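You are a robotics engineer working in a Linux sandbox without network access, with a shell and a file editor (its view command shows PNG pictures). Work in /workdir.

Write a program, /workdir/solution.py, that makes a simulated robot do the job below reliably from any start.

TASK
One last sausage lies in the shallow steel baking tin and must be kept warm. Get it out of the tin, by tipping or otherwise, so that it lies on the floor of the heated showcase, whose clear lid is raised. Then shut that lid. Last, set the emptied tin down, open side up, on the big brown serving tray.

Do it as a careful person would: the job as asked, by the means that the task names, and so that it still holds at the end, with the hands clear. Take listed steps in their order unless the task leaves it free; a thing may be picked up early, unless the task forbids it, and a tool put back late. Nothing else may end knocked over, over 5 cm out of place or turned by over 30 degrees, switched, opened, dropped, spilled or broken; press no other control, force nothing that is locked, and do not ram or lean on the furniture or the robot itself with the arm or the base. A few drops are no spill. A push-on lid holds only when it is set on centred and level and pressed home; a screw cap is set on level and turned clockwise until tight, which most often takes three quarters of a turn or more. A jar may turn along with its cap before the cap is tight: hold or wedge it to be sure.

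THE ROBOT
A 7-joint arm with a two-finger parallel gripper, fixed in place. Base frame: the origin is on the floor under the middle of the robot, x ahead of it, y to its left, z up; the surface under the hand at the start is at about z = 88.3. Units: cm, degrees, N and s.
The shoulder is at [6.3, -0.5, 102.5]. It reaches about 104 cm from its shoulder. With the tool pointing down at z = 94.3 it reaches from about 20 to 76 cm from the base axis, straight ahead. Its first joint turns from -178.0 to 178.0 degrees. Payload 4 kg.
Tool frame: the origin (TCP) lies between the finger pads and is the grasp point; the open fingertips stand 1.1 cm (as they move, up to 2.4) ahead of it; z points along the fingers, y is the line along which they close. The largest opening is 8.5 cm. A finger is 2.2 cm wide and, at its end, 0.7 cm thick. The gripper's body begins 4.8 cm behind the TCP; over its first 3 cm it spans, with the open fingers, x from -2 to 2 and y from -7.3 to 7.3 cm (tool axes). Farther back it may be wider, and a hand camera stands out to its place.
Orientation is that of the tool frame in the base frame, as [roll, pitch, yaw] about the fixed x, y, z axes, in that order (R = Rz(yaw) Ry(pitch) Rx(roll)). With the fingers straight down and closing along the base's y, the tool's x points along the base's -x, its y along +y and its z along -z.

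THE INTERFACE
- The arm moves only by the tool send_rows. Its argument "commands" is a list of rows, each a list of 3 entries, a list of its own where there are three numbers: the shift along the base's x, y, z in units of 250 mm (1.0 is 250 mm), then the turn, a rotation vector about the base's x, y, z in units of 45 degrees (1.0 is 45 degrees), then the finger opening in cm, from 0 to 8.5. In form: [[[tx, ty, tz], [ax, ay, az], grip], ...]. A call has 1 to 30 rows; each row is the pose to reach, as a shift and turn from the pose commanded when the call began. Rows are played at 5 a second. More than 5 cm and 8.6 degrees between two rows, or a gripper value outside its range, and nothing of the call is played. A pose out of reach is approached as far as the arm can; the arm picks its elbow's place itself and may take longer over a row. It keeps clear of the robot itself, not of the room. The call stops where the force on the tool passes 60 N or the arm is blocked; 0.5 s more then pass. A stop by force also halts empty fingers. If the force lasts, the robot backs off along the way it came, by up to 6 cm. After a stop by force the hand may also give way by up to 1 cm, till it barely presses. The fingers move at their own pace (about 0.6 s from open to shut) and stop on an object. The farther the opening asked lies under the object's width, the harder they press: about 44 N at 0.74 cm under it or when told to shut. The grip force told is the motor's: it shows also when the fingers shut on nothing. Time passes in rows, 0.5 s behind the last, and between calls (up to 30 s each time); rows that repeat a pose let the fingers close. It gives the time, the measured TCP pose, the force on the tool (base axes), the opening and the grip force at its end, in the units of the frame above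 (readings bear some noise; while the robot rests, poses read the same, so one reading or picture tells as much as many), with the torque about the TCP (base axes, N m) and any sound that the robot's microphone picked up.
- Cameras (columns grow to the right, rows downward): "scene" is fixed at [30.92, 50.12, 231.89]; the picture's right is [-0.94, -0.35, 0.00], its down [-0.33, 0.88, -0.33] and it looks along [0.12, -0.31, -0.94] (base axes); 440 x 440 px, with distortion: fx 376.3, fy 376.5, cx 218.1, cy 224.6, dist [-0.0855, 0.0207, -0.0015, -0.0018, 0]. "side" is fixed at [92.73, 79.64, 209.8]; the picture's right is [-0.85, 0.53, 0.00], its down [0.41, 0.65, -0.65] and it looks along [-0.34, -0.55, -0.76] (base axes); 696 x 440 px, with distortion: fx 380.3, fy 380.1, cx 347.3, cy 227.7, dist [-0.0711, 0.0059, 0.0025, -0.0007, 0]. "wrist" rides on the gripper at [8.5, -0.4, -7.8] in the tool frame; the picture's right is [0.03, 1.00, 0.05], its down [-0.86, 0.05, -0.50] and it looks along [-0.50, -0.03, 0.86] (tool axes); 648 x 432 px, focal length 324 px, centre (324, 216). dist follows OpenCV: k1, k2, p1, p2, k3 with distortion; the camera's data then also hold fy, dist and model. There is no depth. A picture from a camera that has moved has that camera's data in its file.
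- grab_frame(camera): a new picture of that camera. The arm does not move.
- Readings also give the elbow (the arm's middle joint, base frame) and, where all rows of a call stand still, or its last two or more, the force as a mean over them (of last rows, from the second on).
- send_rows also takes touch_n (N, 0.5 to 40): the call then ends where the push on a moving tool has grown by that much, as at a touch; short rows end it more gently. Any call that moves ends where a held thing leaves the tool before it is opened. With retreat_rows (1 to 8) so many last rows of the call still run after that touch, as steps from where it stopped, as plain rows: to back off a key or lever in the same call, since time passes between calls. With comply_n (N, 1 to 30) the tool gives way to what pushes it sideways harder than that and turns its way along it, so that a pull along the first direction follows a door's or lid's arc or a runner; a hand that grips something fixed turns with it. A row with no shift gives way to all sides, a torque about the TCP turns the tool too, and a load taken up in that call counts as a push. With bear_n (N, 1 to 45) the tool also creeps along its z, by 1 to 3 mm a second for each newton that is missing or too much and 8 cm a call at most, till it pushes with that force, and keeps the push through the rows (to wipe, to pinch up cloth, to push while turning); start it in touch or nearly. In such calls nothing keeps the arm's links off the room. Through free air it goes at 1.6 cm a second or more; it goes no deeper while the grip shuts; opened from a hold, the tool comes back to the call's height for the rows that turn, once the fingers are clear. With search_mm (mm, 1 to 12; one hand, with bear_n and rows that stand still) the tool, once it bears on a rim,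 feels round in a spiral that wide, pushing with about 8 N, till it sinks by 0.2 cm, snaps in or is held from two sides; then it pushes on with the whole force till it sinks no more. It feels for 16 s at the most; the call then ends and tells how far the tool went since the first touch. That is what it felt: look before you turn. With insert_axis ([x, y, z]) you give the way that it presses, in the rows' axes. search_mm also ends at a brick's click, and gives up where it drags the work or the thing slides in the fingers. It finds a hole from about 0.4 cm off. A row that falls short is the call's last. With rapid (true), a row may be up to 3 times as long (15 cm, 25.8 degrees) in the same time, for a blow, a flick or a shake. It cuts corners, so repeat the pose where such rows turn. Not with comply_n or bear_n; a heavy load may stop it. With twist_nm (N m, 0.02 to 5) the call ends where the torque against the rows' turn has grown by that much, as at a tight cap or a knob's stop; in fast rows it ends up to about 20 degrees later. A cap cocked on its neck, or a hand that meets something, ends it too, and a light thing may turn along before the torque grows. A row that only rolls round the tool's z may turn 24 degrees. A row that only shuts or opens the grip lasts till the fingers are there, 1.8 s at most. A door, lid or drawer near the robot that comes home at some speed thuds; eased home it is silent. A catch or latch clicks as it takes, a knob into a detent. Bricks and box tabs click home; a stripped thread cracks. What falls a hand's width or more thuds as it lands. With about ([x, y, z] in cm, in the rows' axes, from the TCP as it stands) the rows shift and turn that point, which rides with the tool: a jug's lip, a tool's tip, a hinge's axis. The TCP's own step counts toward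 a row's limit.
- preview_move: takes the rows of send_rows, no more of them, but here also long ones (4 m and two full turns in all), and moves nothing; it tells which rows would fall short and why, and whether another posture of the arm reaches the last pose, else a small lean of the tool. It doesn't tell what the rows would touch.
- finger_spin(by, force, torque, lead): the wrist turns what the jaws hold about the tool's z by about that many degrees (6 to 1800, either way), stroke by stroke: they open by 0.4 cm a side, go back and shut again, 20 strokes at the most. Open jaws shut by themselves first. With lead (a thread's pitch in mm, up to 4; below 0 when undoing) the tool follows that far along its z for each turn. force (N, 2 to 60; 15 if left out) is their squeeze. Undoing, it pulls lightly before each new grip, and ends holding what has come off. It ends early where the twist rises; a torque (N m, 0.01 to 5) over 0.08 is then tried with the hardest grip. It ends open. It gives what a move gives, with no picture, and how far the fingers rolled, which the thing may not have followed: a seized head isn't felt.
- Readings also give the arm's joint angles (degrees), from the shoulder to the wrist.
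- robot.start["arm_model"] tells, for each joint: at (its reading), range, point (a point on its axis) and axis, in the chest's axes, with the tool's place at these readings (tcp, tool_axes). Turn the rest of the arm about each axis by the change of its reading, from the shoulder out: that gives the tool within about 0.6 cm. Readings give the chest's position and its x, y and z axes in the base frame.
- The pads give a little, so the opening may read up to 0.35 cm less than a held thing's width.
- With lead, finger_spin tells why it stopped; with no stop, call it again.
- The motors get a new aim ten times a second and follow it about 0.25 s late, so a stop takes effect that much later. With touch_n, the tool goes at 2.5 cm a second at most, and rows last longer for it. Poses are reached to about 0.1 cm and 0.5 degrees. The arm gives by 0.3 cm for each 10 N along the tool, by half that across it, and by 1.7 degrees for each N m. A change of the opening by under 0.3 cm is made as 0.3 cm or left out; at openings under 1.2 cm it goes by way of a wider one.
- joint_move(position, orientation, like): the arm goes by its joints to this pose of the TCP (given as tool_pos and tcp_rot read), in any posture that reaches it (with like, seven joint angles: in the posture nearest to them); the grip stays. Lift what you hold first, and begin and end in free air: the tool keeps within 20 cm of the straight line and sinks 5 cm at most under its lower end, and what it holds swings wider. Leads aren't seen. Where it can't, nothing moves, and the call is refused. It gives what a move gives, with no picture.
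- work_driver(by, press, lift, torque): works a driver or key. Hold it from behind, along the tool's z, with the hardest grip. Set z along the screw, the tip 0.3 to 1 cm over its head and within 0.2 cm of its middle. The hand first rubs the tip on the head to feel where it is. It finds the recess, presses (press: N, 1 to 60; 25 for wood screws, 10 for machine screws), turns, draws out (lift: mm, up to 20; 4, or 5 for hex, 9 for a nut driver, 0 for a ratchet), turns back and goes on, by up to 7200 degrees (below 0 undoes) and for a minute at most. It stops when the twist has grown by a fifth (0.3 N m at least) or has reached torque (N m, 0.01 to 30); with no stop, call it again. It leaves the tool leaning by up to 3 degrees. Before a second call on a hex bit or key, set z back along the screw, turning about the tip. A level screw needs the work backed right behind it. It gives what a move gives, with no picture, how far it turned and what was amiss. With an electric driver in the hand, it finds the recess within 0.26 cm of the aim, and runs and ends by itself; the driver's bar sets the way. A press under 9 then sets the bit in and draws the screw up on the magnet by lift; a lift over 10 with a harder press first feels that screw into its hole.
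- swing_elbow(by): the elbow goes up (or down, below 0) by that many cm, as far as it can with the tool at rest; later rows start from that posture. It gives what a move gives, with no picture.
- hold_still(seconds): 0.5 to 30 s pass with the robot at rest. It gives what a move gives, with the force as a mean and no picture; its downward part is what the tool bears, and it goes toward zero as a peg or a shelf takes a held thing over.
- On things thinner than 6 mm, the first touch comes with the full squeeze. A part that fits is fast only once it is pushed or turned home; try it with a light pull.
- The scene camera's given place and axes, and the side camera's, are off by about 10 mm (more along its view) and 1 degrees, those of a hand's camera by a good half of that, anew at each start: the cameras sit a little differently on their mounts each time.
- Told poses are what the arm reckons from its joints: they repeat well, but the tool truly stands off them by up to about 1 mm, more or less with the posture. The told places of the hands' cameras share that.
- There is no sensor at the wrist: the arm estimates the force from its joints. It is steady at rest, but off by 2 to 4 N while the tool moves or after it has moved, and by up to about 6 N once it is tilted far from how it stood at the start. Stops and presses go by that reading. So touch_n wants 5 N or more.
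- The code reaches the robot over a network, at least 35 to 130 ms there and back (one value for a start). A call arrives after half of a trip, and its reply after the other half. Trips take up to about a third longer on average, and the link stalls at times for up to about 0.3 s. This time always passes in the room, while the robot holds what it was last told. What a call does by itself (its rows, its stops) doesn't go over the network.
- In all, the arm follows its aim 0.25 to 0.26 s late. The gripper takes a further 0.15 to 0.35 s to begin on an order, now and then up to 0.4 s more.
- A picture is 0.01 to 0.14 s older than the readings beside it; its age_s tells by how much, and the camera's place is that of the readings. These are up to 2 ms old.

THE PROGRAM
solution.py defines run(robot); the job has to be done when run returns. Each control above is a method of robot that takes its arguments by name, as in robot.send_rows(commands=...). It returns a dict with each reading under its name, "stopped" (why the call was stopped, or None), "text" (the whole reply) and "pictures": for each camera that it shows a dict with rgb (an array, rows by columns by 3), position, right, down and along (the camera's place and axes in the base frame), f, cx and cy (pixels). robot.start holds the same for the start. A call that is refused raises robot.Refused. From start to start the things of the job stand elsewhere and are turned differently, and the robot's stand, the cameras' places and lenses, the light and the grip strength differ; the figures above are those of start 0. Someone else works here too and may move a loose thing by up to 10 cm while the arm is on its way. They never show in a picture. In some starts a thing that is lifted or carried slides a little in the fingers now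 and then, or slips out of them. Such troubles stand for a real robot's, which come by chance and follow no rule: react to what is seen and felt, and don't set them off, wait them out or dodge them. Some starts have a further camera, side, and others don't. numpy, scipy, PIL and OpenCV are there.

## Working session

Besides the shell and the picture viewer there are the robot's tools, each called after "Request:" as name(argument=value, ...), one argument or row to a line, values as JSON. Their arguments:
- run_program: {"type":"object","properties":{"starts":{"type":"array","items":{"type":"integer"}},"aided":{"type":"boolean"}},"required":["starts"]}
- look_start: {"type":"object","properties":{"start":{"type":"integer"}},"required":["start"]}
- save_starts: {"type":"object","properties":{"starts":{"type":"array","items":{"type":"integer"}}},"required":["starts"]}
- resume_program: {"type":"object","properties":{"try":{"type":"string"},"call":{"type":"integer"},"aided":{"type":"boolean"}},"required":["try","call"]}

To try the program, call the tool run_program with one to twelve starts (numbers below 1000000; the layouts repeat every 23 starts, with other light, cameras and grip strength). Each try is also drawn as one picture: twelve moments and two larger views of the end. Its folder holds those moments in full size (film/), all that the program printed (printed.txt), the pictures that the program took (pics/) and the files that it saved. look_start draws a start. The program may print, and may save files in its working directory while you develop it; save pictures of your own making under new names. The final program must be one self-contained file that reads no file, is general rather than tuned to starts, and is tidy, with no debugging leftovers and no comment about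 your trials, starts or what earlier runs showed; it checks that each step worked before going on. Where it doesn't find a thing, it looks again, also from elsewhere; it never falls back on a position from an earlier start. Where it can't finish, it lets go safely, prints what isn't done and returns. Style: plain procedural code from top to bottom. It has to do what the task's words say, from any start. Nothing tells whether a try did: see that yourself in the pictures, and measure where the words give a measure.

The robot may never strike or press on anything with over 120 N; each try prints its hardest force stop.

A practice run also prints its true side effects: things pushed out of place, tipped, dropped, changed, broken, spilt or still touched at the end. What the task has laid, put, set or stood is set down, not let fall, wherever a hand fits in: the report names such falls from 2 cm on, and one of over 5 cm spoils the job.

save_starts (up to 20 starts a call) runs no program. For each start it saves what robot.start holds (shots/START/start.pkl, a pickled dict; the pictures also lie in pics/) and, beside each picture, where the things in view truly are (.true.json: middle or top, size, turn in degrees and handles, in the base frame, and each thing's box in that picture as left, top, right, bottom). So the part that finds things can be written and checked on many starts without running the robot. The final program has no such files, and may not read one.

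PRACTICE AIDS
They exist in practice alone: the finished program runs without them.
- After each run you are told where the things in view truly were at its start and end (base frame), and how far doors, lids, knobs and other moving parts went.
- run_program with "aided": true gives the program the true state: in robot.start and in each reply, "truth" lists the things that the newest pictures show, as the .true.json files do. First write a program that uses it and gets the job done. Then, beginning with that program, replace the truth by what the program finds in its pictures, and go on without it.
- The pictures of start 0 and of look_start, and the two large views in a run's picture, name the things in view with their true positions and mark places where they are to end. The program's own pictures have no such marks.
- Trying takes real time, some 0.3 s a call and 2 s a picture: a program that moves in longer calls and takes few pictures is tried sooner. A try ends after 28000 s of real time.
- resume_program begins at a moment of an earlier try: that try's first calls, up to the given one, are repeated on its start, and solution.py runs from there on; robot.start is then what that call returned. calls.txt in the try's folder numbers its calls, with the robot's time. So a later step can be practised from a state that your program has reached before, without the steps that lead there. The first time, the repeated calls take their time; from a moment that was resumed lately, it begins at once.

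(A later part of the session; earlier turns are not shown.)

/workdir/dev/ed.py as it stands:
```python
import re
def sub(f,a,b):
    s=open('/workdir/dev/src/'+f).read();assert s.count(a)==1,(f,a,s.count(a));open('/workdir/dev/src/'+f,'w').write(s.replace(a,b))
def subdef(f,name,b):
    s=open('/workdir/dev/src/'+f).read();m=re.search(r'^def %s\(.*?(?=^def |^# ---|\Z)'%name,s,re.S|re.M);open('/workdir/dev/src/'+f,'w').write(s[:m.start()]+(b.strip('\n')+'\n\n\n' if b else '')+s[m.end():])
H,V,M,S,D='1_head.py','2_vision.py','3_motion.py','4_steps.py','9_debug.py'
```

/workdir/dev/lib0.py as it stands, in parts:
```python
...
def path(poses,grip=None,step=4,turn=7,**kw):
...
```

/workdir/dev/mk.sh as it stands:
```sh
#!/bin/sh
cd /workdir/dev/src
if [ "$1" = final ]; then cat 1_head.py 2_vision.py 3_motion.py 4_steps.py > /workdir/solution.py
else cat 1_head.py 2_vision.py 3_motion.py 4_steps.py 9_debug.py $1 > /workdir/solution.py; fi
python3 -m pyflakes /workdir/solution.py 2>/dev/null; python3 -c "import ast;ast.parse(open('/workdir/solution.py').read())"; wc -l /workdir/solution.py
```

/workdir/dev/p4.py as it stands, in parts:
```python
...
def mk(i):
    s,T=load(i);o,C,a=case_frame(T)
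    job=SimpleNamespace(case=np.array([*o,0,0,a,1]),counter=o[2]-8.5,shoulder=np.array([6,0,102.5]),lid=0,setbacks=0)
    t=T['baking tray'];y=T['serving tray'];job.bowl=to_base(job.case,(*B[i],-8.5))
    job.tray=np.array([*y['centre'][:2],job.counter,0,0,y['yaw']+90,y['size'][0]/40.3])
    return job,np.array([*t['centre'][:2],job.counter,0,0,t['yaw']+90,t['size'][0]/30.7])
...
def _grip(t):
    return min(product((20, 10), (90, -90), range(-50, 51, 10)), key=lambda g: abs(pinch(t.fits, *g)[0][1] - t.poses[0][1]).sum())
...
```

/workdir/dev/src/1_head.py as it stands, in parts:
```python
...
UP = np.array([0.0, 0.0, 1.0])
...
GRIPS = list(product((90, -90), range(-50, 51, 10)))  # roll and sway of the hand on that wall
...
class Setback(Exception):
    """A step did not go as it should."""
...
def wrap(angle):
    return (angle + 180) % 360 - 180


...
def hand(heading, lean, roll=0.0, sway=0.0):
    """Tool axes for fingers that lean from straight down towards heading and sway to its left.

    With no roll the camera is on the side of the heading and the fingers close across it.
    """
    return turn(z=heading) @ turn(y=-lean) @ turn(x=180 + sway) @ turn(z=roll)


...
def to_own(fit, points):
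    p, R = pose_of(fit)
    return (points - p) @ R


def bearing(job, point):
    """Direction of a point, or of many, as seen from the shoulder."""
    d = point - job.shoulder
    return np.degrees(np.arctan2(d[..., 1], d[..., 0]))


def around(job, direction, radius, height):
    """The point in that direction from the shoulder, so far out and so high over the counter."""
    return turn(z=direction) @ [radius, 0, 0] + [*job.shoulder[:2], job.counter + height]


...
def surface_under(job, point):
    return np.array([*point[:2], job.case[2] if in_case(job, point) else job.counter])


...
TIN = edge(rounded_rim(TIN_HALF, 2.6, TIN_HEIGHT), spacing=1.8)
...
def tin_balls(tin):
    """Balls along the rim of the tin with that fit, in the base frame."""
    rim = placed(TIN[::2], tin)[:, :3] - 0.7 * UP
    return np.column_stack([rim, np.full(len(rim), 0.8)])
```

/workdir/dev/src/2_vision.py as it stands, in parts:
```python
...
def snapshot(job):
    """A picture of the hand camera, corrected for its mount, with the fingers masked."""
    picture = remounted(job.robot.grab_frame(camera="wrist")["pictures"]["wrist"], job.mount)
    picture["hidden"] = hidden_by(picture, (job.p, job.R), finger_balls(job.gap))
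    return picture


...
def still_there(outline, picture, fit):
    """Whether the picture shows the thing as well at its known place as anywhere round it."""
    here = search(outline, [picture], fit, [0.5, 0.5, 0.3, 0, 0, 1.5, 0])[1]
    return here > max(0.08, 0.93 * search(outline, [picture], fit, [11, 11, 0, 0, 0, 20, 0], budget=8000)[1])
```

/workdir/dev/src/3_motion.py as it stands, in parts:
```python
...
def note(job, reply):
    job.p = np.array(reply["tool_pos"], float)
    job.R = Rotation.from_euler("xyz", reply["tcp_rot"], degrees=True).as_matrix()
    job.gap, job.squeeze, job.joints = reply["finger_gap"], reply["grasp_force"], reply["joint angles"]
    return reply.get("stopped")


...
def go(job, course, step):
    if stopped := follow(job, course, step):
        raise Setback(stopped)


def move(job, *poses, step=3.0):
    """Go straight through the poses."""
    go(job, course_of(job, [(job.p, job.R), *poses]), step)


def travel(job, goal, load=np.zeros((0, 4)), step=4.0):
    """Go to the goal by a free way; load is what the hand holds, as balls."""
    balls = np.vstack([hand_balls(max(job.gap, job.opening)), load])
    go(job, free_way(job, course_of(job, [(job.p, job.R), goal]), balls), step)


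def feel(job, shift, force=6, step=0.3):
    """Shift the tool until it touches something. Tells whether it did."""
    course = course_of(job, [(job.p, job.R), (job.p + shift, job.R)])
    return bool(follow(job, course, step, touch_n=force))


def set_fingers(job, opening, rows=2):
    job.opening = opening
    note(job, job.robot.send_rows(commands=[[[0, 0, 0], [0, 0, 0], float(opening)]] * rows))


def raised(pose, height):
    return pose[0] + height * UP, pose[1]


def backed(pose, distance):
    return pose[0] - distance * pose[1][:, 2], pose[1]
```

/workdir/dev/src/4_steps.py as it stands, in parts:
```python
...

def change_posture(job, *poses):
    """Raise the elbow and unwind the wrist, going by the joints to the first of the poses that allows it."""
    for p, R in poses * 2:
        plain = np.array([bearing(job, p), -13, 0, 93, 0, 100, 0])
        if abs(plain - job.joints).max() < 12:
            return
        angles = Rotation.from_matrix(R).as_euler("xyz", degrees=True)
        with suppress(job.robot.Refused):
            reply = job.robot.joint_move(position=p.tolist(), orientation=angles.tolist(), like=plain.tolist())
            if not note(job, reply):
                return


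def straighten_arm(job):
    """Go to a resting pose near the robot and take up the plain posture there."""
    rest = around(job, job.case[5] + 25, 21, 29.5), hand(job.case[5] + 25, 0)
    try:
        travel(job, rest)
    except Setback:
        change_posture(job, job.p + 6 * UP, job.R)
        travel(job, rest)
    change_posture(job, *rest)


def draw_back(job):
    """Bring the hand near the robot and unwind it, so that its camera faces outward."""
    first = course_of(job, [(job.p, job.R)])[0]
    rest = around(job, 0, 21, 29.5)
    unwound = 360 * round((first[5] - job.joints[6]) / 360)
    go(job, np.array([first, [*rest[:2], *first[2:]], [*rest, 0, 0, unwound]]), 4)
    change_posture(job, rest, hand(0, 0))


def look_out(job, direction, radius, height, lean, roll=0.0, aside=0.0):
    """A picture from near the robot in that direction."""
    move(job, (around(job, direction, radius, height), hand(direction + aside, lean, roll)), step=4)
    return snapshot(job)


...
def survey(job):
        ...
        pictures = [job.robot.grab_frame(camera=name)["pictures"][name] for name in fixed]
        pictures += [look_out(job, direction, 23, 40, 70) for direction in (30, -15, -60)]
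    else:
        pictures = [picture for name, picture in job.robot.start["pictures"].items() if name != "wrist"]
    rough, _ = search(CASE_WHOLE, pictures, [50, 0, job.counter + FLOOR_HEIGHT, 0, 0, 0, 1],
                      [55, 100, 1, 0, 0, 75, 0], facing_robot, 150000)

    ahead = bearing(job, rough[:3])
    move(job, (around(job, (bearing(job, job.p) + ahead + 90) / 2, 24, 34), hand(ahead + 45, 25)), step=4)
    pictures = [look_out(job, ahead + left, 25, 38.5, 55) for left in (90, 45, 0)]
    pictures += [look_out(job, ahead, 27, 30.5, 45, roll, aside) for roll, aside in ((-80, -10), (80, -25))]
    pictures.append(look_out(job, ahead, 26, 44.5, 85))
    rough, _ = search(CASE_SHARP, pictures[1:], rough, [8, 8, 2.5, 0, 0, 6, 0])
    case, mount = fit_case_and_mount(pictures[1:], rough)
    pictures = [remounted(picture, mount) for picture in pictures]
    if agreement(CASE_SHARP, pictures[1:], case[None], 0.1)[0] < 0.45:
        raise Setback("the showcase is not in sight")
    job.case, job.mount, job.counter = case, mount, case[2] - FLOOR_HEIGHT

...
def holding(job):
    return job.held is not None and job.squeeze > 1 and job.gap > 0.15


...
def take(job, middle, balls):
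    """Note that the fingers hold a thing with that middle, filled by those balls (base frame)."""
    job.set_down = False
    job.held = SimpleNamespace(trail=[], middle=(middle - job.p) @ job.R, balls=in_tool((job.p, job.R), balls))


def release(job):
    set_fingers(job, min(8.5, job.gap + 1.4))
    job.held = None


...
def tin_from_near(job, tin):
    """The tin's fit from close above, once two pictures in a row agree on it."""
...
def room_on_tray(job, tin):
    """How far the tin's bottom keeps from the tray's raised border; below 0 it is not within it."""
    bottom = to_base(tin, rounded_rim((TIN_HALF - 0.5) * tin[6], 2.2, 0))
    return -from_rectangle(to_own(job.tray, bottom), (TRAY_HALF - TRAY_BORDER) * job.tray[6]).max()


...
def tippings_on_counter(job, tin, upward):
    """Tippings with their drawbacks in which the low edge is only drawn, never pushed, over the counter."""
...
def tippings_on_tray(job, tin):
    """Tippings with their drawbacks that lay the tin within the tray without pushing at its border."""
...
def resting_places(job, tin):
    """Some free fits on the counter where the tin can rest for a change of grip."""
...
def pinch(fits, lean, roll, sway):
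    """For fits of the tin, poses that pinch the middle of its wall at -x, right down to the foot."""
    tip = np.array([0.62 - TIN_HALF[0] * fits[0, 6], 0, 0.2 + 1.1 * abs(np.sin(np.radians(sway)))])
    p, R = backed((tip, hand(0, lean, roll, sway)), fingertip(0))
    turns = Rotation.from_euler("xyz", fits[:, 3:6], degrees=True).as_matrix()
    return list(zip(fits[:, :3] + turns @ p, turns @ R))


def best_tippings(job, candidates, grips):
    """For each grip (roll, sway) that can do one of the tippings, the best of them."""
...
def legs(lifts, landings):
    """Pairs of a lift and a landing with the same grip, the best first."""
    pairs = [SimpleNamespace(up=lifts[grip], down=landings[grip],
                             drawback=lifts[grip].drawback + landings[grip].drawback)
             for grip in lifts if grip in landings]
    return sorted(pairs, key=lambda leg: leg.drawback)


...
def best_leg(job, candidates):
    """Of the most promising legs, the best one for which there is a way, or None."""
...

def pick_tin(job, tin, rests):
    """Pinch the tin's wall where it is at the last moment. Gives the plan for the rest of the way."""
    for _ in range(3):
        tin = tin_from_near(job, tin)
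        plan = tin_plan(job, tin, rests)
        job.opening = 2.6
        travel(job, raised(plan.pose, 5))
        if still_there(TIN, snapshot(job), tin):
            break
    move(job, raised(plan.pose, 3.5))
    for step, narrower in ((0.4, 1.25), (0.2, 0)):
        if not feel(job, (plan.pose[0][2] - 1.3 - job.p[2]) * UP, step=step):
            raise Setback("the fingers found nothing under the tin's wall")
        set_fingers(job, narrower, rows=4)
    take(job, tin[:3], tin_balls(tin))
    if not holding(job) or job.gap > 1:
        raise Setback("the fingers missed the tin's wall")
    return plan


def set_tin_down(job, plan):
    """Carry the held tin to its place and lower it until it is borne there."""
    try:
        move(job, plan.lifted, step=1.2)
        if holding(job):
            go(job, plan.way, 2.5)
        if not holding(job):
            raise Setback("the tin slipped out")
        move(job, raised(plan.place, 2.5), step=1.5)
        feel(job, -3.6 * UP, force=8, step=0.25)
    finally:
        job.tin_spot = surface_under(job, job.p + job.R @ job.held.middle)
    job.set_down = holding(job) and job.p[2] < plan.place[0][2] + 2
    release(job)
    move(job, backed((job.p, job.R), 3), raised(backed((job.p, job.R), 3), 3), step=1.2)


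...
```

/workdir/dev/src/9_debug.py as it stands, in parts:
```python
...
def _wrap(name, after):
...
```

```bash
cd /workdir/dev; cat src/9_debug.py; cat lg.sh; cat snaps.py; cat p4.py; cat src/x3.py; cat common.py
```

```text
import time as _time
np.set_printoptions(precision=2, suppress=True, linewidth=200)
_T = {}
_LOG = []
_last = {}
def _log(*a):
    with open("log.txt", "a") as f:
        print("t%.0f" % _last.get("clock", 0), *a, file=f)
def _wrap(name, after):
    inner = globals()[name]
    def outer(*a, **k):
        t = _time.time()
        try:
            r = inner(*a, **k)
        except Exception as e:
            _log(name, "RAISED", repr(e)[:150]); raise
        s = after(r, *a, **k)
        if s is not None: _log(name, s, "(%.0fs)" % (_time.time() - t))
        return r
    outer.__name__ = name
    globals()[name] = outer
def _truth(r):
    for o in r.get("truth") or []: _T[o["name"]] = o
def _t(n):
    o = _T.get(n)
    if not o: return ""
    return " TRUE %s" % o["now"] if "now" in o else " TRUE %s yaw %s tilt %s" % (o["centre"], o["yaw"], o["tilt"])
def _note(r, job, reply):
    _last.update(reply); _truth(reply)
    for l in reply["text"].split("\n"):
        if "sound" in l or "hear" in l: _log("SOUND", l)
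def _state(job):
    return "p %s gap %.2f %.1fN F %s q %s" % (job.p, job.gap, job.squeeze, _last["wrist_force"], np.round(job.joints).astype(int))
_wrap("note", _note)
_names = {id(CASE_WHOLE): "case", id(CASE_SHARP): "case2", id(LID): "showcase lid", id(TIN): "baking tray", id(TRAY): "serving tray", id(BOWL): "bowl"}
_wrap("search", lambda r, o, *a, **k: "%s %s %.2f%s" % (_names.get(id(o)), r[0], r[1], _t(_names.get(id(o)))))
_wrap("fit_case_and_mount", lambda r, *a: "%s %s %s" % (*r, _T.get("heated showcase floor", {}).get("top", "")))
_wrap("sausage_in", lambda r, *a: r and "%s w%.2f h%.0f o%.2f %s%s" % (r.middle, r.width, r.heading, r.oddness, r.inside, _t("sausage")))
_wrap("follow", lambda r, job, c, *a, **k: "%s -> %s | %s | %s" % (k or "", c[-1].round(1), _state(job), (r or "")[:60]))
_wrap("set_fingers", lambda r, job, o, *a, **k: "%.2f %s" % (o, _state(job)) if o < 8 else None)
_wrap("close_gently", lambda r, job, o: _state(job))
def _grip(tin, plan):
    return min(product((0, 180), (20, 12, 5), (90, -90), range(-40, 41, 10)), key=lambda g: abs(pinch(tin, *g)[1] - plan.pose[1]).sum())
_wrap("tin_way", lambda r, job, plan: setattr(plan, "beside", r[1]))
_wrap("tin_plan", lambda r, job, tin, n: "grip %s bowl %.1f d %.1f room %.1f %s" % (_grip(tin, r), r.beside, r.drawback, room_on_tray(job, r.target), r.target))
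_wrap("still_there", lambda r, *a: r)
_PICS = []
def _snap(r, job):
    import pickle
    _PICS.append(dict({k: v for k, v in r.items() if k not in ("rgb", "hidden")}, tool=(job.p, job.R, job.gap), truth=dict(_T),
                      job={k: v for k, v in vars(job).items() if k != "robot"}))
    pickle.dump(_PICS, open("snaps.pkl", "wb"))
    return len(_PICS)
_wrap("snapshot", _snap)
for _n in ("survey", "put_sausage_in", "shut_lid", "put_tin_on_tray"): _wrap(_n, lambda r, job: "==== DONE")
_run = run
class _Robot:
    def __init__(s, r): s.r = r
    def __getattr__(s, n): return getattr(s.r, n)
    def grab_frame(s, **k):
        r = s.r.grab_frame(**k); _truth(r); return r
def run(robot):
    _run(_Robot(robot))
#!/bin/sh
# usage: lg.sh run from_pattern [grep pattern]
sed -n "/$2/,\$p" /workdir/runs/$1/log.txt | sed 's/  */ /g; s/stopped in row \([0-9]*\): the force.*(/TOUCH \1 (/; s/ ([0-9]*s*)*$//; s/ 0\. 0\. / /' | grep -v "roomiest {'drawback" | grep -E "${3:-.}" | cut -c1-210
import pickle,glob,cv2,sys
exec(''.join(open('/workdir/dev/src/%s.py'%n).read() for n in('1_head','2_vision','3_motion','4_steps')))
np.set_printoptions(precision=2,suppress=True,linewidth=200)
def snaps(run):
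    S=pickle.load(open('/workdir/runs/%s/snaps.pkl'%run,'rb'));F=sorted(glob.glob('/workdir/runs/%s/pics/*wrist.png'%run))[-len(S):]
    for s,f in zip(S,F): s['file']=f
    return S
def full(s):
    if 'rgb' not in s:
        s['rgb']=cv2.imread(s['file'])[...,::-1].copy();s['hidden']=hidden_by(s,s['tool'][:2],finger_balls(s['tool'][2]));s['J']=SimpleNamespace(**s['job'])
    return s
def sheet(ims,labels,cols=4,scale=.6):
    ims=[cv2.putText(np.ascontiguousarray(i).copy(),l,(5,25),0,.8,(255,255,0),2) for i,l in zip(ims,labels)]
    ims+=[ims[0]*0]*(-len(ims)%cols)
    cv2.imwrite('/workdir/dev/out/m.png',cv2.resize(np.vstack([np.hstack(ims[i:i+cols]) for i in range(0,len(ims),cols)]),None,fx=scale,fy=scale,interpolation=cv2.INTER_AREA)[...,::-1])
def overlay(s,outline,fit,im=None,col=(0,255,0)):
    im=s['rgb'].copy() if im is None else im
    px,n,seen=drawn(s,placed(outline,fit))
    for q in px[seen]: cv2.circle(im,tuple(int(round(v)) for v in q),2,col,-1)
    return im
if __name__=='__main__':
    L=[(a.split(':')[0],int(k)) for a in sys.argv[1:] for k in a.split(':')[1].split(',')]
    sheet([full(snaps(r)[k-1])['rgb'] for r,k in L],['%s:%d'%(r[4:],k) for r,k in L])
from snaps import *
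from common import load,case_frame
import time
B=pickle.load(open('bowls.pkl','rb'));rng=np.random.default_rng(int(sys.argv[1]))
def mk(i):
    s,T=load(i);o,C,a=case_frame(T)
    job=SimpleNamespace(case=np.array([*o,0,0,a,1]),counter=o[2]-8.5,shoulder=np.array([6,0,102.5]),lid=0,setbacks=0)
    t=T['baking tray'];y=T['serving tray'];job.bowl=to_base(job.case,(*B[i],-8.5))
    job.tray=np.array([*y['centre'][:2],job.counter,0,0,y['yaw']+90,y['size'][0]/40.3])
    return job,np.array([*t['centre'][:2],job.counter,0,0,t['yaw']+90,t['size'][0]/30.7])
_tw=tin_way
import snaps as _sn
def _tw2(job,plan):
    r=_tw(job,plan);plan.beside=r[1];return r
_sn.tin_way=_tw2
def _grip(t):
    return min(product((20, 10), (90, -90), range(-50, 51, 10)), key=lambda g: abs(pinch(t.fits, *g)[0][1] - t.poses[0][1]).sum())
def shifted(job,tin):
    while 1:
        t=tin+[*(turn(z=rng.uniform(0,360))[:,0]*rng.uniform(4,10)),0,0,rng.normal()*3,0]
        b=tin_balls(t)[:,:3];c=to_own(job.case,b)
        if to_own(job.case,t[:3])[0]>-41 and not((c[:,0]>-21.2)&(c[:,1]<31.2)).any() and np.linalg.norm((b-job.bowl)[:,:2],axis=1).min()>6.6: return t
if __name__=='__main__':
  ims=[]
  for i in range(int(sys.argv[1]),23,2):
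    job,tin0=mk(i);job.tilt=float(sys.argv[3]);l='%d'%i;t0=time.time()
    for k in range(int(sys.argv[2])):
        tin=shifted(job,tin0) if k else tin0;l+=' |'
        im=np.zeros((330,330,3),np.uint8);f=lambda X:(np.array([300,90])-3*to_own(job.case,X)[...,1::-1]).astype(np.int32)
        for leg in range(3):
            try: plan=tin_plan(job,tin,leg)
            except Setback: l+=' NONE%s'%to_own(job.case,tin[:3])[:2].round();break
            l+=' %s%s:%.0f d%.0f'%('F' if plan.up.fits[0,5]!=tin[5] else '',_grip(plan.up),plan.beside,plan.drawback);tin=plan.down.fits[0]-[0,0,1.3,0,0,0,0]
            p,R=poses_of(plan.way);b=in_tool(plan.up.poses[-1],tin_balls(plan.up.fits[-1]))[:,:3]@R.transpose(0,2,1)+p[:,None]
            for x in b[::3]: cv2.polylines(im,[f(x)],True,(200*leg,160,0))
            cv2.polylines(im,[f(p)],False,(0,0,255),2)
            if room_on_tray(job,tin)>0:break
        cv2.circle(im,tuple(map(int,f(job.bowl))),20,(255,255,255),2);cv2.rectangle(im,(207,15),(400,153),(255,255,255),2);cv2.circle(im,tuple(map(int,f(job.shoulder))),5,(0,0,255),2);cv2.polylines(im,[f(placed(TRAY,job.tray)[:,:3])],True,(255,255,255))
        if k==0: cv2.imwrite('out/w%02d.png'%i,im)
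    print(l,'%.0fs'%(time.time()-t0),flush=True)

def mkjob(robot):
    job = SimpleNamespace(robot=robot, opening=0, mount=np.zeros(6), counter=88.3, setbacks=0, held=None,
        shoulder=np.array([6., 0, 102.5]), case=None, lid=0, tray=None, bowl=None)
    note(job, robot.start); return job
def tell(job, s):
    r = job.robot.grab_frame(camera="wrist"); _truth(r)
    print(s, "gap %.2f %.0fN" % (job.gap, job.squeeze), _last["wrist_force"], _t("baking tray"), _T["baking tray"]["foot_top_z"][0])

def run(robot):
    job = mkjob(robot); print(job.joints)
    for rel, roll, sway, D in [(60,90,-30,82),(80,-90,-30,82),(-60,-90,30,82),(-60,90,30,82),(0,90,0,100)]:
        tin = np.array([*around(job, -30, D, 8), 0, 0, -30 + rel, 1]); a = course_of(job, [(job.p, job.R), pinch(tin, 0, 20, roll, sway)])
        p, R = poses_of(np.linspace(*a, 10)[1:]); t = _time.time()
        r = robot.preview_move(commands=[[((p - job.p) / 25).tolist(), (turn_between(job.R, R) / 45).tolist(), 0.] for p, R in zip(p, R)])
        print(arm_slack(job, a), {k: v for k, v in r.items() if k != "pictures"}, _time.time() - t)
import pickle,json,glob,numpy as np,cv2
def load(i):
    s=pickle.load(open(f'/workdir/shots/{i}/start.pkl','rb'))
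    T={}
    for f in glob.glob(f'/workdir/shots/{i}/pics/*.true.json'):
        for o in json.load(open(f))['things']: T[o['name']]=o
    return s,T
def proj(p,X):
    X=np.asarray(X,float); d=X-np.array(p['position'])
    x=d@np.array(p['right']);y=d@np.array(p['down']);z=d@np.array(p['along'])
    x=x/z;y=y/z
    if p.get('dist') is not None:
        k1,k2,p1,p2,k3=p['dist'];r=x*x+y*y;g=1+k1*r+k2*r*r+k3*r**3
        x,y=x*g+2*p1*x*y+p2*(r+2*x*x),y*g+p1*(r+2*y*y)+2*p2*x*y
    return np.stack([p['cx']+p['f']*x,p['cy']+p.get('fy',p['f'])*y],-1)
def case_frame(T):
    l=T['showcase lid'];f=T['heated showcase floor']
    d=np.array(l['pivot'])-np.array(l['handles'][0]);a=np.arctan2(d[1],d[0])
    R=np.array([[np.cos(a),-np.sin(a),0],[np.sin(a),np.cos(a),0],[0,0,1]])
    return np.array(f['top']),R,np.degrees(a)
def loadpic(f):
    p=json.load(open(f.replace('.png','.json')))
    for k in('position','right','down','along'):p[k]=np.array(p[k])
    p['rgb']=cv2.imread(f)[:,:,::-1].copy();return p
```

View /workdir/start0/pics/000_scene.png

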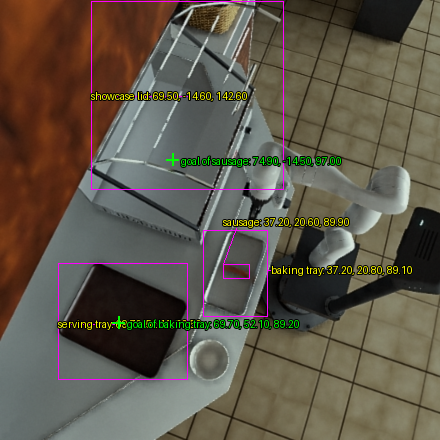

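```bash
cd /workdir; ls runs | tail -40; cat runs/011_start62/printed.txt; cat dev/src/x2.py; cat dev/src/x1.py
```

```text
003_start0
004_start0
005_start0
006_start0
007_start24
007_start39
007_start42
008_start26
008_start28
008_start31
008_start37
008_start43
008_start44
008_start45
009_start31
010_start0
010_start24
010_start28
010_start38
010_start39
010_start42
011_start47
011_start49
011_start51
011_start53
011_start59
011_start60
011_start61
011_start62
011_start63
011_start64
011_start65
011_start66
012_start53
013_start62
014_start62
015_start62
016_start61
017_start53
018_start62
put_tin_on_tray: stopped in row 4: the held thing left the tool; the commanded pose is now the measured one
put_tin_on_tray: stopped in row 12: the held thing left the tool; the commanded pose is now the measured one
put_tin_on_tray: stopped in row 14: the held thing left the tool; the commanded pose is now the measured one
put_tin_on_tray: stopped in row 16: the held thing left the tool; the commanded pose is now the measured one
put_tin_on_tray: stopped in row 2: the held thing left the tool; the commanded pose is now the measured one
The job is done.

def mkjob(robot):
    job = SimpleNamespace(robot=robot, opening=0, mount=np.zeros(6), counter=88.3, setbacks=0, held=None,
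        shoulder=np.array([6., 0, 102.5]), case=None, lid=0, tray=None, bowl=None)
    note(job, robot.start); return job
def tell(job, s):
    r = job.robot.grab_frame(camera="wrist"); _truth(r)
    print(s, "gap %.2f %.0fN" % (job.gap, job.squeeze), _last["wrist_force"], _t("baking tray"), _T["baking tray"]["foot_top_z"][0])

def true_tin(job):
    _truth(job.robot.grab_frame(camera="wrist")); t = _T["baking tray"]
    return np.array([*t["centre"][:2], t["centre"][2] - 0.72, 0, 0, wrap(2 * (t["yaw"] + 90)) / 2, t["size"][0] / 30.7])
def run(robot):
    job = mkjob(robot); job.opening = 2.6; home = None
    for lean, sway, narrow, press in [(20,0,1.25,0),(20,0,.65,0),(20,0,.65,.4),(14,0,.8,.4),(27,0,.75,.4),(20,20,.65,.4),(20,40,.65,.4),(20,40,1.25,0),(20,0,.6,.9),(5,0,1.0,.4)]:
      try:
        tin = true_tin(job); pose = pinch(tin, 0, lean, 90, sway); home = tin if home is None else home
        job.opening = 2.6; move(job, raised(pose, 4)); move(job, raised(pose, 2.2))
        feel(job, -3.5 * UP, step=.4); set_fingers(job, narrow, 4); feel(job, -1.5 * UP, step=.2); z = job.p[2] - pose[0][2]
        if press: move(job, raised((job.p, pose[1]), -press))
        f = _last["wrist_force"][2]; set_fingers(job, 0, 4)
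        out = "%s z %.2f %.2f F %.0f gap %.2f %.0fN:" % ((lean, sway, narrow, press), z, job.p[2] - pose[0][2], f, job.gap, job.squeeze)
        up = pinch(tin, 0, 22, 90, sway)
        follow(job, course_of(job, [(job.p, job.R), raised(up, 4.5)]), 1.0); out += " %.2f" % job.gap
        for k in range(3):
            if job.gap > .1: note(job, robot.hold_still(seconds=3)); out += " %.2f" % job.gap
        tell(job, out)
        if job.gap > .1: feel(job, -5 * UP)
        set_fingers(job, 2.6); move(job, raised((job.p, job.R), 3))
      except Setback as e: print(e)

def mkjob(robot):
    job = SimpleNamespace(robot=robot, opening=0, mount=np.zeros(6), counter=88.3, setbacks=0, held=None,
        shoulder=np.array([6., 0, 102.5]), case=None, lid=0, tray=None, bowl=None)
    note(job, robot.start); return job
def tell(job, s):
    r = job.robot.grab_frame(camera="wrist"); _truth(r)
    print(s, "gap %.2f %.0fN" % (job.gap, job.squeeze), _last["wrist_force"], _t("baking tray"), _T["baking tray"]["foot_top_z"][0])
def run(robot):
    job = mkjob(robot); tell(job, "start")
    t = _T["baking tray"]; c = np.array(t["centre"]); inward = turn(z=t["yaw"] + 90)[:, 0]
    inward *= np.sign(inward @ (c - job.p)); pivot = c + 7.6 * inward - 0.7 * UP; axis = np.cross(UP, inward)
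    p0, R0 = job.p, job.R
    def at(a, h): return pivot + turn(*a * axis) @ (p0 - pivot) + h * UP - inward * 7 * (1 - np.cos(np.radians(a))), turn(*a * axis) @ R0
    try:
        move(job, *[at(a, 0) for a in range(0, 56, 5)], step=1.5); tell(job, "55 down")
        move(job, at(55, 5), step=1.2); tell(job, "55 up")
        for a in (55, 45, 35, 25, 15, 5):
            move(job, at(a, 5), step=1.2)
            move(job, at(a, 10), at(a, 5), at(a, 10), at(a, 5), step=2.5)
            note(job, robot.hold_still(seconds=6)); tell(job, str(a))
            if job.gap < 0.1: break
    except Setback as e: print(e); tell(job, "end")
```

```bash
cd /workdir/dev; cat > e1.py <<'EOF'
from ed import *
subdef(S,'change_posture','''
def resting_pose(job, direction):
    return around(job, direction, 21, 29.5), hand(direction, 0)


def change_posture(job, *poses):
    """Raise the elbow and unwind the wrist, going by the joints to the first of the poses that allows it."""
    direction = bearing(job, poses[0][0])
    for p, R in (*poses, (around(job, direction, 30, 45), hand(direction, 60))) * 2:
        plain = np.array([direction, -13, 0, 93, 0, 100, 0])
        if abs(plain - job.joints).max() < 12:
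            return
        angles = Rotation.from_matrix(R).as_euler("xyz", degrees=True)
        with suppress(job.robot.Refused):
            reply = job.robot.joint_move(position=p.tolist(), orientation=angles.tolist(), like=plain.tolist())
            if not note(job, reply):
                return
''')
subdef(S,'change_posture','''
def change_posture(job, pose):
    """Raise the elbow and unwind the wrist, going by the joints to the pose or else to a leaning one near it."""
    direction = bearing(job, pose[0])
    plain = np.array([direction, -13, 0, 93, 0, 100, 0])
    for p, R in (pose, (around(job, direction, 30, 45), hand(direction, 60))) * 2:
        if abs(plain - job.joints).max() < 12:
            return
        angles = Rotation.from_matrix(R).as_euler("xyz", degrees=True)
        with suppress(job.robot.Refused):
            reply = job.robot.joint_move(position=p.tolist(), orientation=angles.tolist(), like=plain.tolist())
            if not note(job, reply):
                return
''')
subdef(S,'resting_pose','')
sub(S,"change_posture(job, job.p + 6 * UP, job.R)","change_posture(job, raised((job.p, job.R), 6))")
sub(S,"change_posture(job, *rest)","change_posture(job, rest)")
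sub(S,"change_posture(job, rest, hand(0, 0))","change_posture(job, (rest, hand(0, 0)))")
sub(S,"""    move(job, (around(job, (bearing(job, job.p) + ahead + 90) / 2, 24, 34), hand(ahead + 45, 25)), step=4)
    pictures = [look_out(job, ahead + left, 25, 38.5, 55) for left in (90, 45, 0)]
""","""    left = min(ahead + 90, 78)
    move(job, (around(job, (bearing(job, job.p) + left) / 2, 24, 34), hand((ahead + left) / 2, 25)), step=4)
    pictures = [look_out(job, direction, 25, 38.5, 55) for direction in np.linspace(left, ahead, 3)]
""")
subdef(S,'pick_tin','''
def pick_tin(job, tin, rests):
    """Pinch the tin's wall where it is at the last moment. Gives the leg to go from there."""
    for _ in range(3):
        tin = tin_from_near(job, tin)
        leg = tin_plan(job, tin, rests)
        job.opening = 2.6
        travel(job, raised(leg.up.poses[0], 3.7))
        if still_there(TIN, snapshot(job), tin):
            break
    move(job, raised(leg.up.poses[0], 2.2))
    for step, narrower in ((0.4, 1.25), (0.2, 0)):
        if not feel(job, (leg.up.poses[0][0][2] - 2.6 - job.p[2]) * UP, step=step):
            raise Setback("the fingers found nothing under the tin's wall")
        set_fingers(job, narrower, rows=4)
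    take(job, tin[:3], tin_balls(tin))
    if not holding(job) or job.gap > 1:
        raise Setback("the fingers missed the tin's wall")
    snapshot(job)
    return leg
''')
subdef(S,'set_tin_down','''
def set_tin_down(job, leg):
    """Tip the held tin up, carry it hanging, and lay it down flat, its low edge first."""
    try:
        move(job, *leg.up.poses[1:], step=1.5)
        if holding(job):
            go(job, leg.way, 2)
        if not holding(job):
            raise Setback("the tin slipped out")
        move(job, *leg.down.poses[3::-1], step=1.5)
        feel(job, -2.8 * UP, force=8, step=0.25)
    finally:
        job.tin_spot = surface_under(job, job.p + job.R @ job.held.middle)
    job.set_down = holding(job) and job.p[2] < leg.down.poses[0][0][2]
    release(job)
    move(job, backed((job.p, job.R), 3), raised(backed((job.p, job.R), 3), 3), step=1.2)
''')
subdef(S,'tin_plan','''
def next_leg(job, tin, rests):
    """The leg that brings the tin to the tray or, where one grip will not do, to a place for another."""
    lifts = best_tippings(job, tippings_on_counter(job, tin, True), GRIPS)
    landings = best_tippings(job, tippings_on_tray(job, tin), GRIPS)
    direct = best_leg(job, legs(lifts, landings))
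    if direct and direct.drawback < 8 + 10 * rests:
        return direct
    detours = []
    for place in resting_places(job, tin):
        for onward in legs(best_tippings(job, tippings_on_counter(job, place, True), landings), landings)[:1]:
            for leg in legs(lifts, best_tippings(job, tippings_on_counter(job, place, False), lifts))[:1]:
                leg.drawback += onward.drawback
                detours.append(leg)
    return min(filter(None, (direct, best_leg(job, detours))), key=lambda leg: leg.drawback, default=None)


def tin_plan(job, tin, rests):
    """The next leg, with the tin hanging the steeper the weaker the grip is, as far as the arm can."""
    for job.tilt in np.arange(56, 20, -8):
        if leg := next_leg(job, tin, rests):
            return leg
    raise Setback("no grip on the tin reaches the tray")
''')
s=open('src/9_debug.py').read()
a=s.index('def _grip');b=s.index('_wrap("still_there"')
s=s[:a]+'''def _grip(t):
    return min(product((20, 10), (90, -90), range(-50, 51, 10)), key=lambda g: abs(pinch(t.fits, *g)[0][1] - t.poses[0][1]).sum())
_wrap("tin_way", lambda r, job, plan: setattr(plan, "beside", r[1]))
_wrap("tin_plan", lambda r, job, tin, n: "tilt %.0f grip %s %s bowl %.1f d %.1f room %.1f %s" % (job.tilt, _grip(r.up), _grip(r.down)[0], r.beside, r.drawback, room_on_tray(job, r.down.fits[0]), r.down.fits[0]))
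'''+s[b:]
open('src/9_debug.py','w').write(s)
EOF
python3 e1.py && ./mk.sh; grep -n "ahead\|bearing" /workdir/runs/011_start60/log.txt | head -3; ./lg.sh 011_start60 t "case|serving|bowl" | head; python3 - <<'EOF'
import sys
sys.argv=['x','0']
sys.path.insert(0,'/workdir/dev')
from p4 import *
for i in range(23):
    job,tin=mk(i)
    print(i,'ahead %.0f'%bearing(job,job.case[:3]),'yaw %.0f'%job.case[5],'tray %.0f r%.0f'%(bearing(job,job.tray[:3]),np.linalg.norm((job.tray[:3]-job.shoulder)[:2])),'bowl %.0f r%.0f'%(bearing(job,job.bowl),np.linalg.norm((job.bowl-job.shoulder)[:2])),'tin %.0f r%.0f'%(bearing(job,tin[:3]),np.linalg.norm((tin[:3]-job.shoulder)[:2])), to_own(job.case,tin[:3])[:2], 'relyaw %.0f'%(wrap(2*(tin[5]-job.case[5]))/2))
EOF
```

```text
1305 /workdir/solution.py
t10 search case [85.45 20.52 95.8 40.02 1. ] 0.35
t33 search case [86.26 21.29 96.7 39.82 1. ] 0.31
t67 search case [86.28 21.25 96.84 40.22 1. ] 0.29
t102 search case [86.22 21.33 96.7 39.95 1. ] 0.30
t137 search case [86.24 21.2 96.83 40.14 1. ] 0.30
t171 search case [86.16 21.33 96.73 39.97 1. ] 0.29
t206 search case [86.24 21.22 96.85 40.01 1. ] 0.30
0 ahead -12 yaw 1 tray 39 r82 bowl 62 r59 tin 34 r37 [-37.11  35.91] relyaw 0
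1 ahead -15 yaw -1 tray 47 r84 bowl 68 r60 tin 41 r32 [-37.06  36.95] relyaw 0
2 ahead -24 yaw 1 tray 29 r81 bowl 35 r47 tin 2 r34 [-36.94  34.84] relyaw -0
3 ahead -20 yaw -1 tray 25 r78 bowl 38 r42 tin -3 r32 [-37.06  21.94] relyaw 0
4 ahead -11 yaw 5 tray 43 r82 bowl 63 r44 tin 34 r31 [-37.02  33.79] relyaw 0
5 ahead -29 yaw 2 tray 20 r85 bowl 42 r34 tin -12 r33 [-30.74  29.03] relyaw 0
6 ahead -31 yaw -0 tray 26 r80 bowl 51 r38 tin -11 r27 [-36.92  32.96] relyaw 0
7 ahead -18 yaw -2 tray 27 r81 bowl 57 r53 tin 17 r33 [-31.65  29.  ] relyaw -0
8 ahead -14 yaw 5 tray 42 r88 bowl 68 r55 tin 27 r28 [-36.89  32.8 ] relyaw -0
9 ahead -19 yaw 1 tray 36 r85 bowl 68 r60 tin 41 r34 [-37.04  44.94] relyaw 0
10 ahead -14 yaw 1 tray 40 r82 bowl 66 r52 tin 30 r32 [-36.98  32.88] relyaw 0
11 ahead -19 yaw -5 tray 26 r85 bowl 53 r64 tin 37 r42 [-37.05  44.76] relyaw 0
12 ahead -23 yaw -7 tray 17 r82 bowl 43 r45 tin -3 r36 [-36.96  24.39] relyaw -0
13 ahead -21 yaw 1 tray 26 r78 bowl 58 r60 tin 38 r34 [-36.99  47.15] relyaw 0
14 ahead 15 yaw 40 tray 59 r89 bowl 73 r44 tin 24 r39 [-36.97  23.76] relyaw 0
15 ahead -17 yaw 2 tray 30 r87 bowl 44 r56 tin 11 r37 [-33.13  29.  ] relyaw 0
16 ahead -77 yaw -38 tray -34 r78 bowl -20 r33 tin -70 r33 [-36.94  33.77] relyaw -1
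17 ahead -29 yaw 4 tray 33 r71 bowl 54 r47 tin 5 r32 [-36.96  44.97] relyaw -0
18 ahead 21 yaw 45 tray 70 r91 bowl 85 r57 tin 54 r40 [-37.08  39.98] relyaw -0
19 ahead -10 yaw -1 tray 42 r96 bowl 59 r57 tin 41 r36 [-37.02  33.74] relyaw -0
20 ahead -71 yaw -49 tray -20 r88 bowl 2 r51 tin -42 r33 [-37.09  32.63] relyaw -0
21 ahead -25 yaw -5 tray 30 r82 bowl 49 r55 tin 10 r33 [-37.02  33.97] relyaw -0
22 ahead -20 yaw 0 tray 33 r78 bowl 51 r51 tin 7 r37 [-30.46  28.96] relyaw -0
```

Request:
run_program(
  starts=[49,51,53,62,60,64],
  aided=true,
)

```text
start 49: the program ran to its end; ended at 392 s after 151 calls; force stops 0; side effects: none; picture: runs/019_start49/film.png
truly, at the start (base frame, cm): sausage middle [37.5, -1.9, 89.7], turned -91.0 degrees; heated showcase floor top [74.1, -24.4, 96.8], turned -91.0 degrees; showcase lid middle [72.9, -24.4, 147.6], turned to 71.9 degrees (shut 0.0, open 72.0); baking tray middle [37.5, -1.7, 89.0], turned -91.0 degrees; serving tray middle [76.0, 33.3, 89.3], turned -86.0 degrees; cereal bowl middle [38.9, 25.5, 90.9], turned -41.0 degrees; showcase heat dial middle [51.5, -45.9, 93.3], turned to 0.0 degrees (shut 0.0, open 180.0)
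truly, at the end (base frame, cm): sausage middle [68.1, -14.2, 97.8], turned -91.0 degrees; heated showcase floor top [74.1, -24.4, 96.8], turned -91.0 degrees; showcase lid middle [67.8, -24.3, 126.0], turned to -0.0 degrees (shut 0.0, open 72.0); baking tray middle [75.7, 32.9, 89.5], turned 103.0 degrees; serving tray middle [76.0, 33.3, 89.3], turned -86.0 degrees; cereal bowl middle [38.9, 26.1, 90.9], turned -40.0 degrees
truly, parts that move: showcase lid turns from 0 (shut) to 72 (open) degrees: 71.9 at the start, -0 to 71.9 on the way, -0 at the end; showcase heat dial turns from 0 (shut) to 180 (open) degrees: 0 at the start, 0 to 0 on the way, 0 at the end
put_tin_on_tray: stopped in row 7: the held thing left the tool; the commanded pose is now the measured one
The job is done.

start 51: the program ran to its end; ended at 410 s after 184 calls; force stops 0; side effects: none; picture: runs/019_start51/film.png
truly, at the start (base frame, cm): sausage middle [38.1, -7.2, 89.4], turned -88.0 degrees; heated showcase floor top [69.7, -35.1, 96.5], turned -88.0 degrees; showcase lid middle [66.1, -35.2, 144.8], turned to 61.3 degrees (shut 0.0, open 72.0); baking tray middle [38.1, -7.0, 88.7], turned -88.0 degrees; serving tray middle [85.6, 28.5, 89.0], turned -25.0 degrees; cereal bowl middle [30.9, 22.8, 90.6], turned -51.0 degrees
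truly, at the end (base frame, cm): sausage middle [65.3, -25.3, 97.4], turned -85.0 degrees; heated showcase floor top [69.7, -35.1, 96.5], turned -88.0 degrees; showcase lid middle [63.5, -35.3, 125.7], turned to -0.0 degrees (shut 0.0, open 72.0); baking tray middle [83.7, 28.2, 89.1], turned 156.0 degrees; serving tray middle [85.6, 28.6, 89.0], turned -25.0 degrees; cereal bowl middle [30.9, 22.8, 90.6], turned -51.0 degrees
truly, parts that move: showcase lid turns from 0 (shut) to 72 (open) degrees: 61.3 at the start, -0 to 61.3 on the way, -0 at the end; showcase heat dial turns from 0 (shut) to 180 (open) degrees: 0 at the start, 0 to 0 on the way, 0 at the end
put_tin_on_tray: stopped in row 30: the held thing left the tool; the commanded pose is now the measured one
put_tin_on_tray: the tin does not lie still
The job is done.

start 53: the program ran to its end; ended at 292 s after 129 calls; force stops 0; side effects: none; picture: runs/019_start53/film.png
truly, at the start (base frame, cm): sausage middle [37.5, 9.7, 89.6], turned -92.0 degrees; heated showcase floor top [68.3, -20.0, 96.7], turned -92.0 degrees; showcase lid middle [64.1, -19.8, 144.0], turned to 58.0 degrees (shut 0.0, open 72.0); baking tray middle [37.5, 9.9, 88.9], turned -92.0 degrees; serving tray middle [77.7, 37.0, 89.2], turned 41.0 degrees; showcase heat dial middle [45.6, -41.3, 93.2], turned to 0.0 degrees (shut 0.0, open 180.0)
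truly, at the end (base frame, cm): sausage middle [62.7, -9.8, 97.7], turned -90.0 degrees; heated showcase floor top [68.3, -20.0, 96.7], turned -92.0 degrees; showcase lid middle [62.1, -19.8, 125.8], turned to -0.0 degrees (shut 0.0, open 72.0); baking tray middle [78.1, 36.9, 89.3], turned -148.0 degrees; serving tray middle [77.7, 37.0, 89.2], turned 41.0 degrees
truly, parts that move: showcase lid turns from 0 (shut) to 72 (open) degrees: 58 at the start, -0 to 58 on the way, -0 at the end; showcase heat dial turns from 0 (shut) to 180 (open) degrees: 0 at the start, 0 to 0 on the way, 0 at the end
put_tin_on_tray: the arm fell short
The job is done.

start 62: the program ran to its end; ended at 256 s after 111 calls; force stops 0; side effects: none; picture: runs/019_start62/film.png
truly, at the start (base frame, cm): sausage middle [17.3, -31.7, 90.3], turned -129.0 degrees; heated showcase floor top [25.4, -80.9, 97.5], turned -129.0 degrees; showcase lid middle [22.5, -78.5, 145.6], turned to 60.6 degrees (shut 0.0, open 72.0); baking tray middle [17.4, -31.5, 89.7], turned -129.0 degrees; serving tray middle [71.1, -43.4, 90.0], turned -57.0 degrees; cereal bowl middle [37.2, -11.1, 91.6], turned -84.0 degrees; bread plate middle [37.6, -5.8, 75.5], turned 53.0 degrees
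truly, at the end (base frame, cm): sausage middle [30.3, -65.5, 98.5], turned -127.0 degrees; heated showcase floor top [25.4, -80.9, 97.5], turned -129.0 degrees; showcase lid middle [20.6, -77.0, 126.7], turned to -0.0 degrees (shut 0.0, open 72.0); baking tray middle [70.8, -43.8, 90.2], turned -49.0 degrees; serving tray middle [71.1, -43.4, 90.0], turned -57.0 degrees; cereal bowl middle [37.2, -11.1, 91.6], turned -84.0 degrees; bread plate middle [37.6, -5.8, 75.5], turned 53.0 degrees
truly, parts that move: showcase lid turns from 0 (shut) to 72 (open) degrees: 60.6 at the start, -0 to 60.6 on the way, -0 at the end; showcase heat dial turns from 0 (shut) to 180 (open) degrees: 0 at the start, 0 to 0 on the way, 0 at the end
put_sausage_in: stopped in row 3: the held thing left the tool; the commanded pose is now the measured one
The job is done.

start 60: the program ran to its end; ended at 286 s after 118 calls; force stops 0; side effects: none; picture: runs/019_start60/film.png
truly, at the start (base frame, cm): sausage middle [42.1, 15.6, 89.0], turned -50.0 degrees; heated showcase floor top [85.6, 21.3, 96.2], turned -50.0 degrees; showcase lid middle [84.1, 20.1, 146.3], turned to 68.9 degrees (shut 0.0, open 72.0); baking tray middle [42.0, 15.8, 88.3], turned -50.0 degrees; serving tray middle [51.3, 76.6, 88.6], turned -11.0 degrees; showcase heat dial middle [82.7, -9.7, 92.7], turned to 0.0 degrees (shut 0.0, open 180.0)
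truly, at the end (base frame, cm): sausage middle [71.2, 29.1, 97.2], turned -49.0 degrees; heated showcase floor top [85.6, 21.3, 96.2], turned -50.0 degrees; showcase lid middle [80.8, 17.4, 125.4], turned to -0.0 degrees (shut 0.0, open 72.0); baking tray middle [50.6, 76.1, 88.8], turned 179.0 degrees; serving tray middle [51.3, 76.6, 88.6], turned -11.0 degrees; cereal bowl middle [19.6, 40.9, 90.3], turned -34.0 degrees
truly, parts that move: showcase lid turns from 0 (shut) to 72 (open) degrees: 68.9 at the start, -0 to 68.9 on the way, -0 at the end; showcase heat dial turns from 0 (shut) to 180 (open) degrees: 0 at the start, 0 to 0 on the way, 0 at the end
The job is done.

start 64: the program ran to its end; ended at 410 s after 174 calls; force stops 0; side effects: none; picture: runs/019_start64/film.png
truly, at the start (base frame, cm): sausage middle [29.5, 31.9, 90.4], turned -45.0 degrees; heated showcase floor top [83.9, 30.3, 97.6], turned -45.0 degrees; showcase lid middle [81.4, 27.7, 145.9], turned to 61.2 degrees (shut 0.0, open 72.0); baking tray middle [29.4, 32.0, 89.8], turned -45.0 degrees; serving tray middle [37.8, 85.1, 90.2], turned -180.0 degrees
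truly, at the end (base frame, cm): sausage middle [66.9, 34.3, 98.6], turned -44.0 degrees; heated showcase floor top [83.9, 30.3, 97.6], turned -45.0 degrees; showcase lid middle [79.5, 25.8, 126.8], turned to -0.0 degrees (shut 0.0, open 72.0); baking tray middle [37.2, 84.9, 90.3], turned -168.0 degrees; serving tray middle [37.8, 85.1, 90.2], turned -180.0 degrees
truly, parts that move: showcase lid turns from 0 (shut) to 72 (open) degrees: 61.2 at the start, -0 to 61.2 on the way, -0 at the end
put_tin_on_tray: the arm fell short
put_tin_on_tray: stopped in row 15: the held thing left the tool; the commanded pose is now the measured one
The job is done.
```

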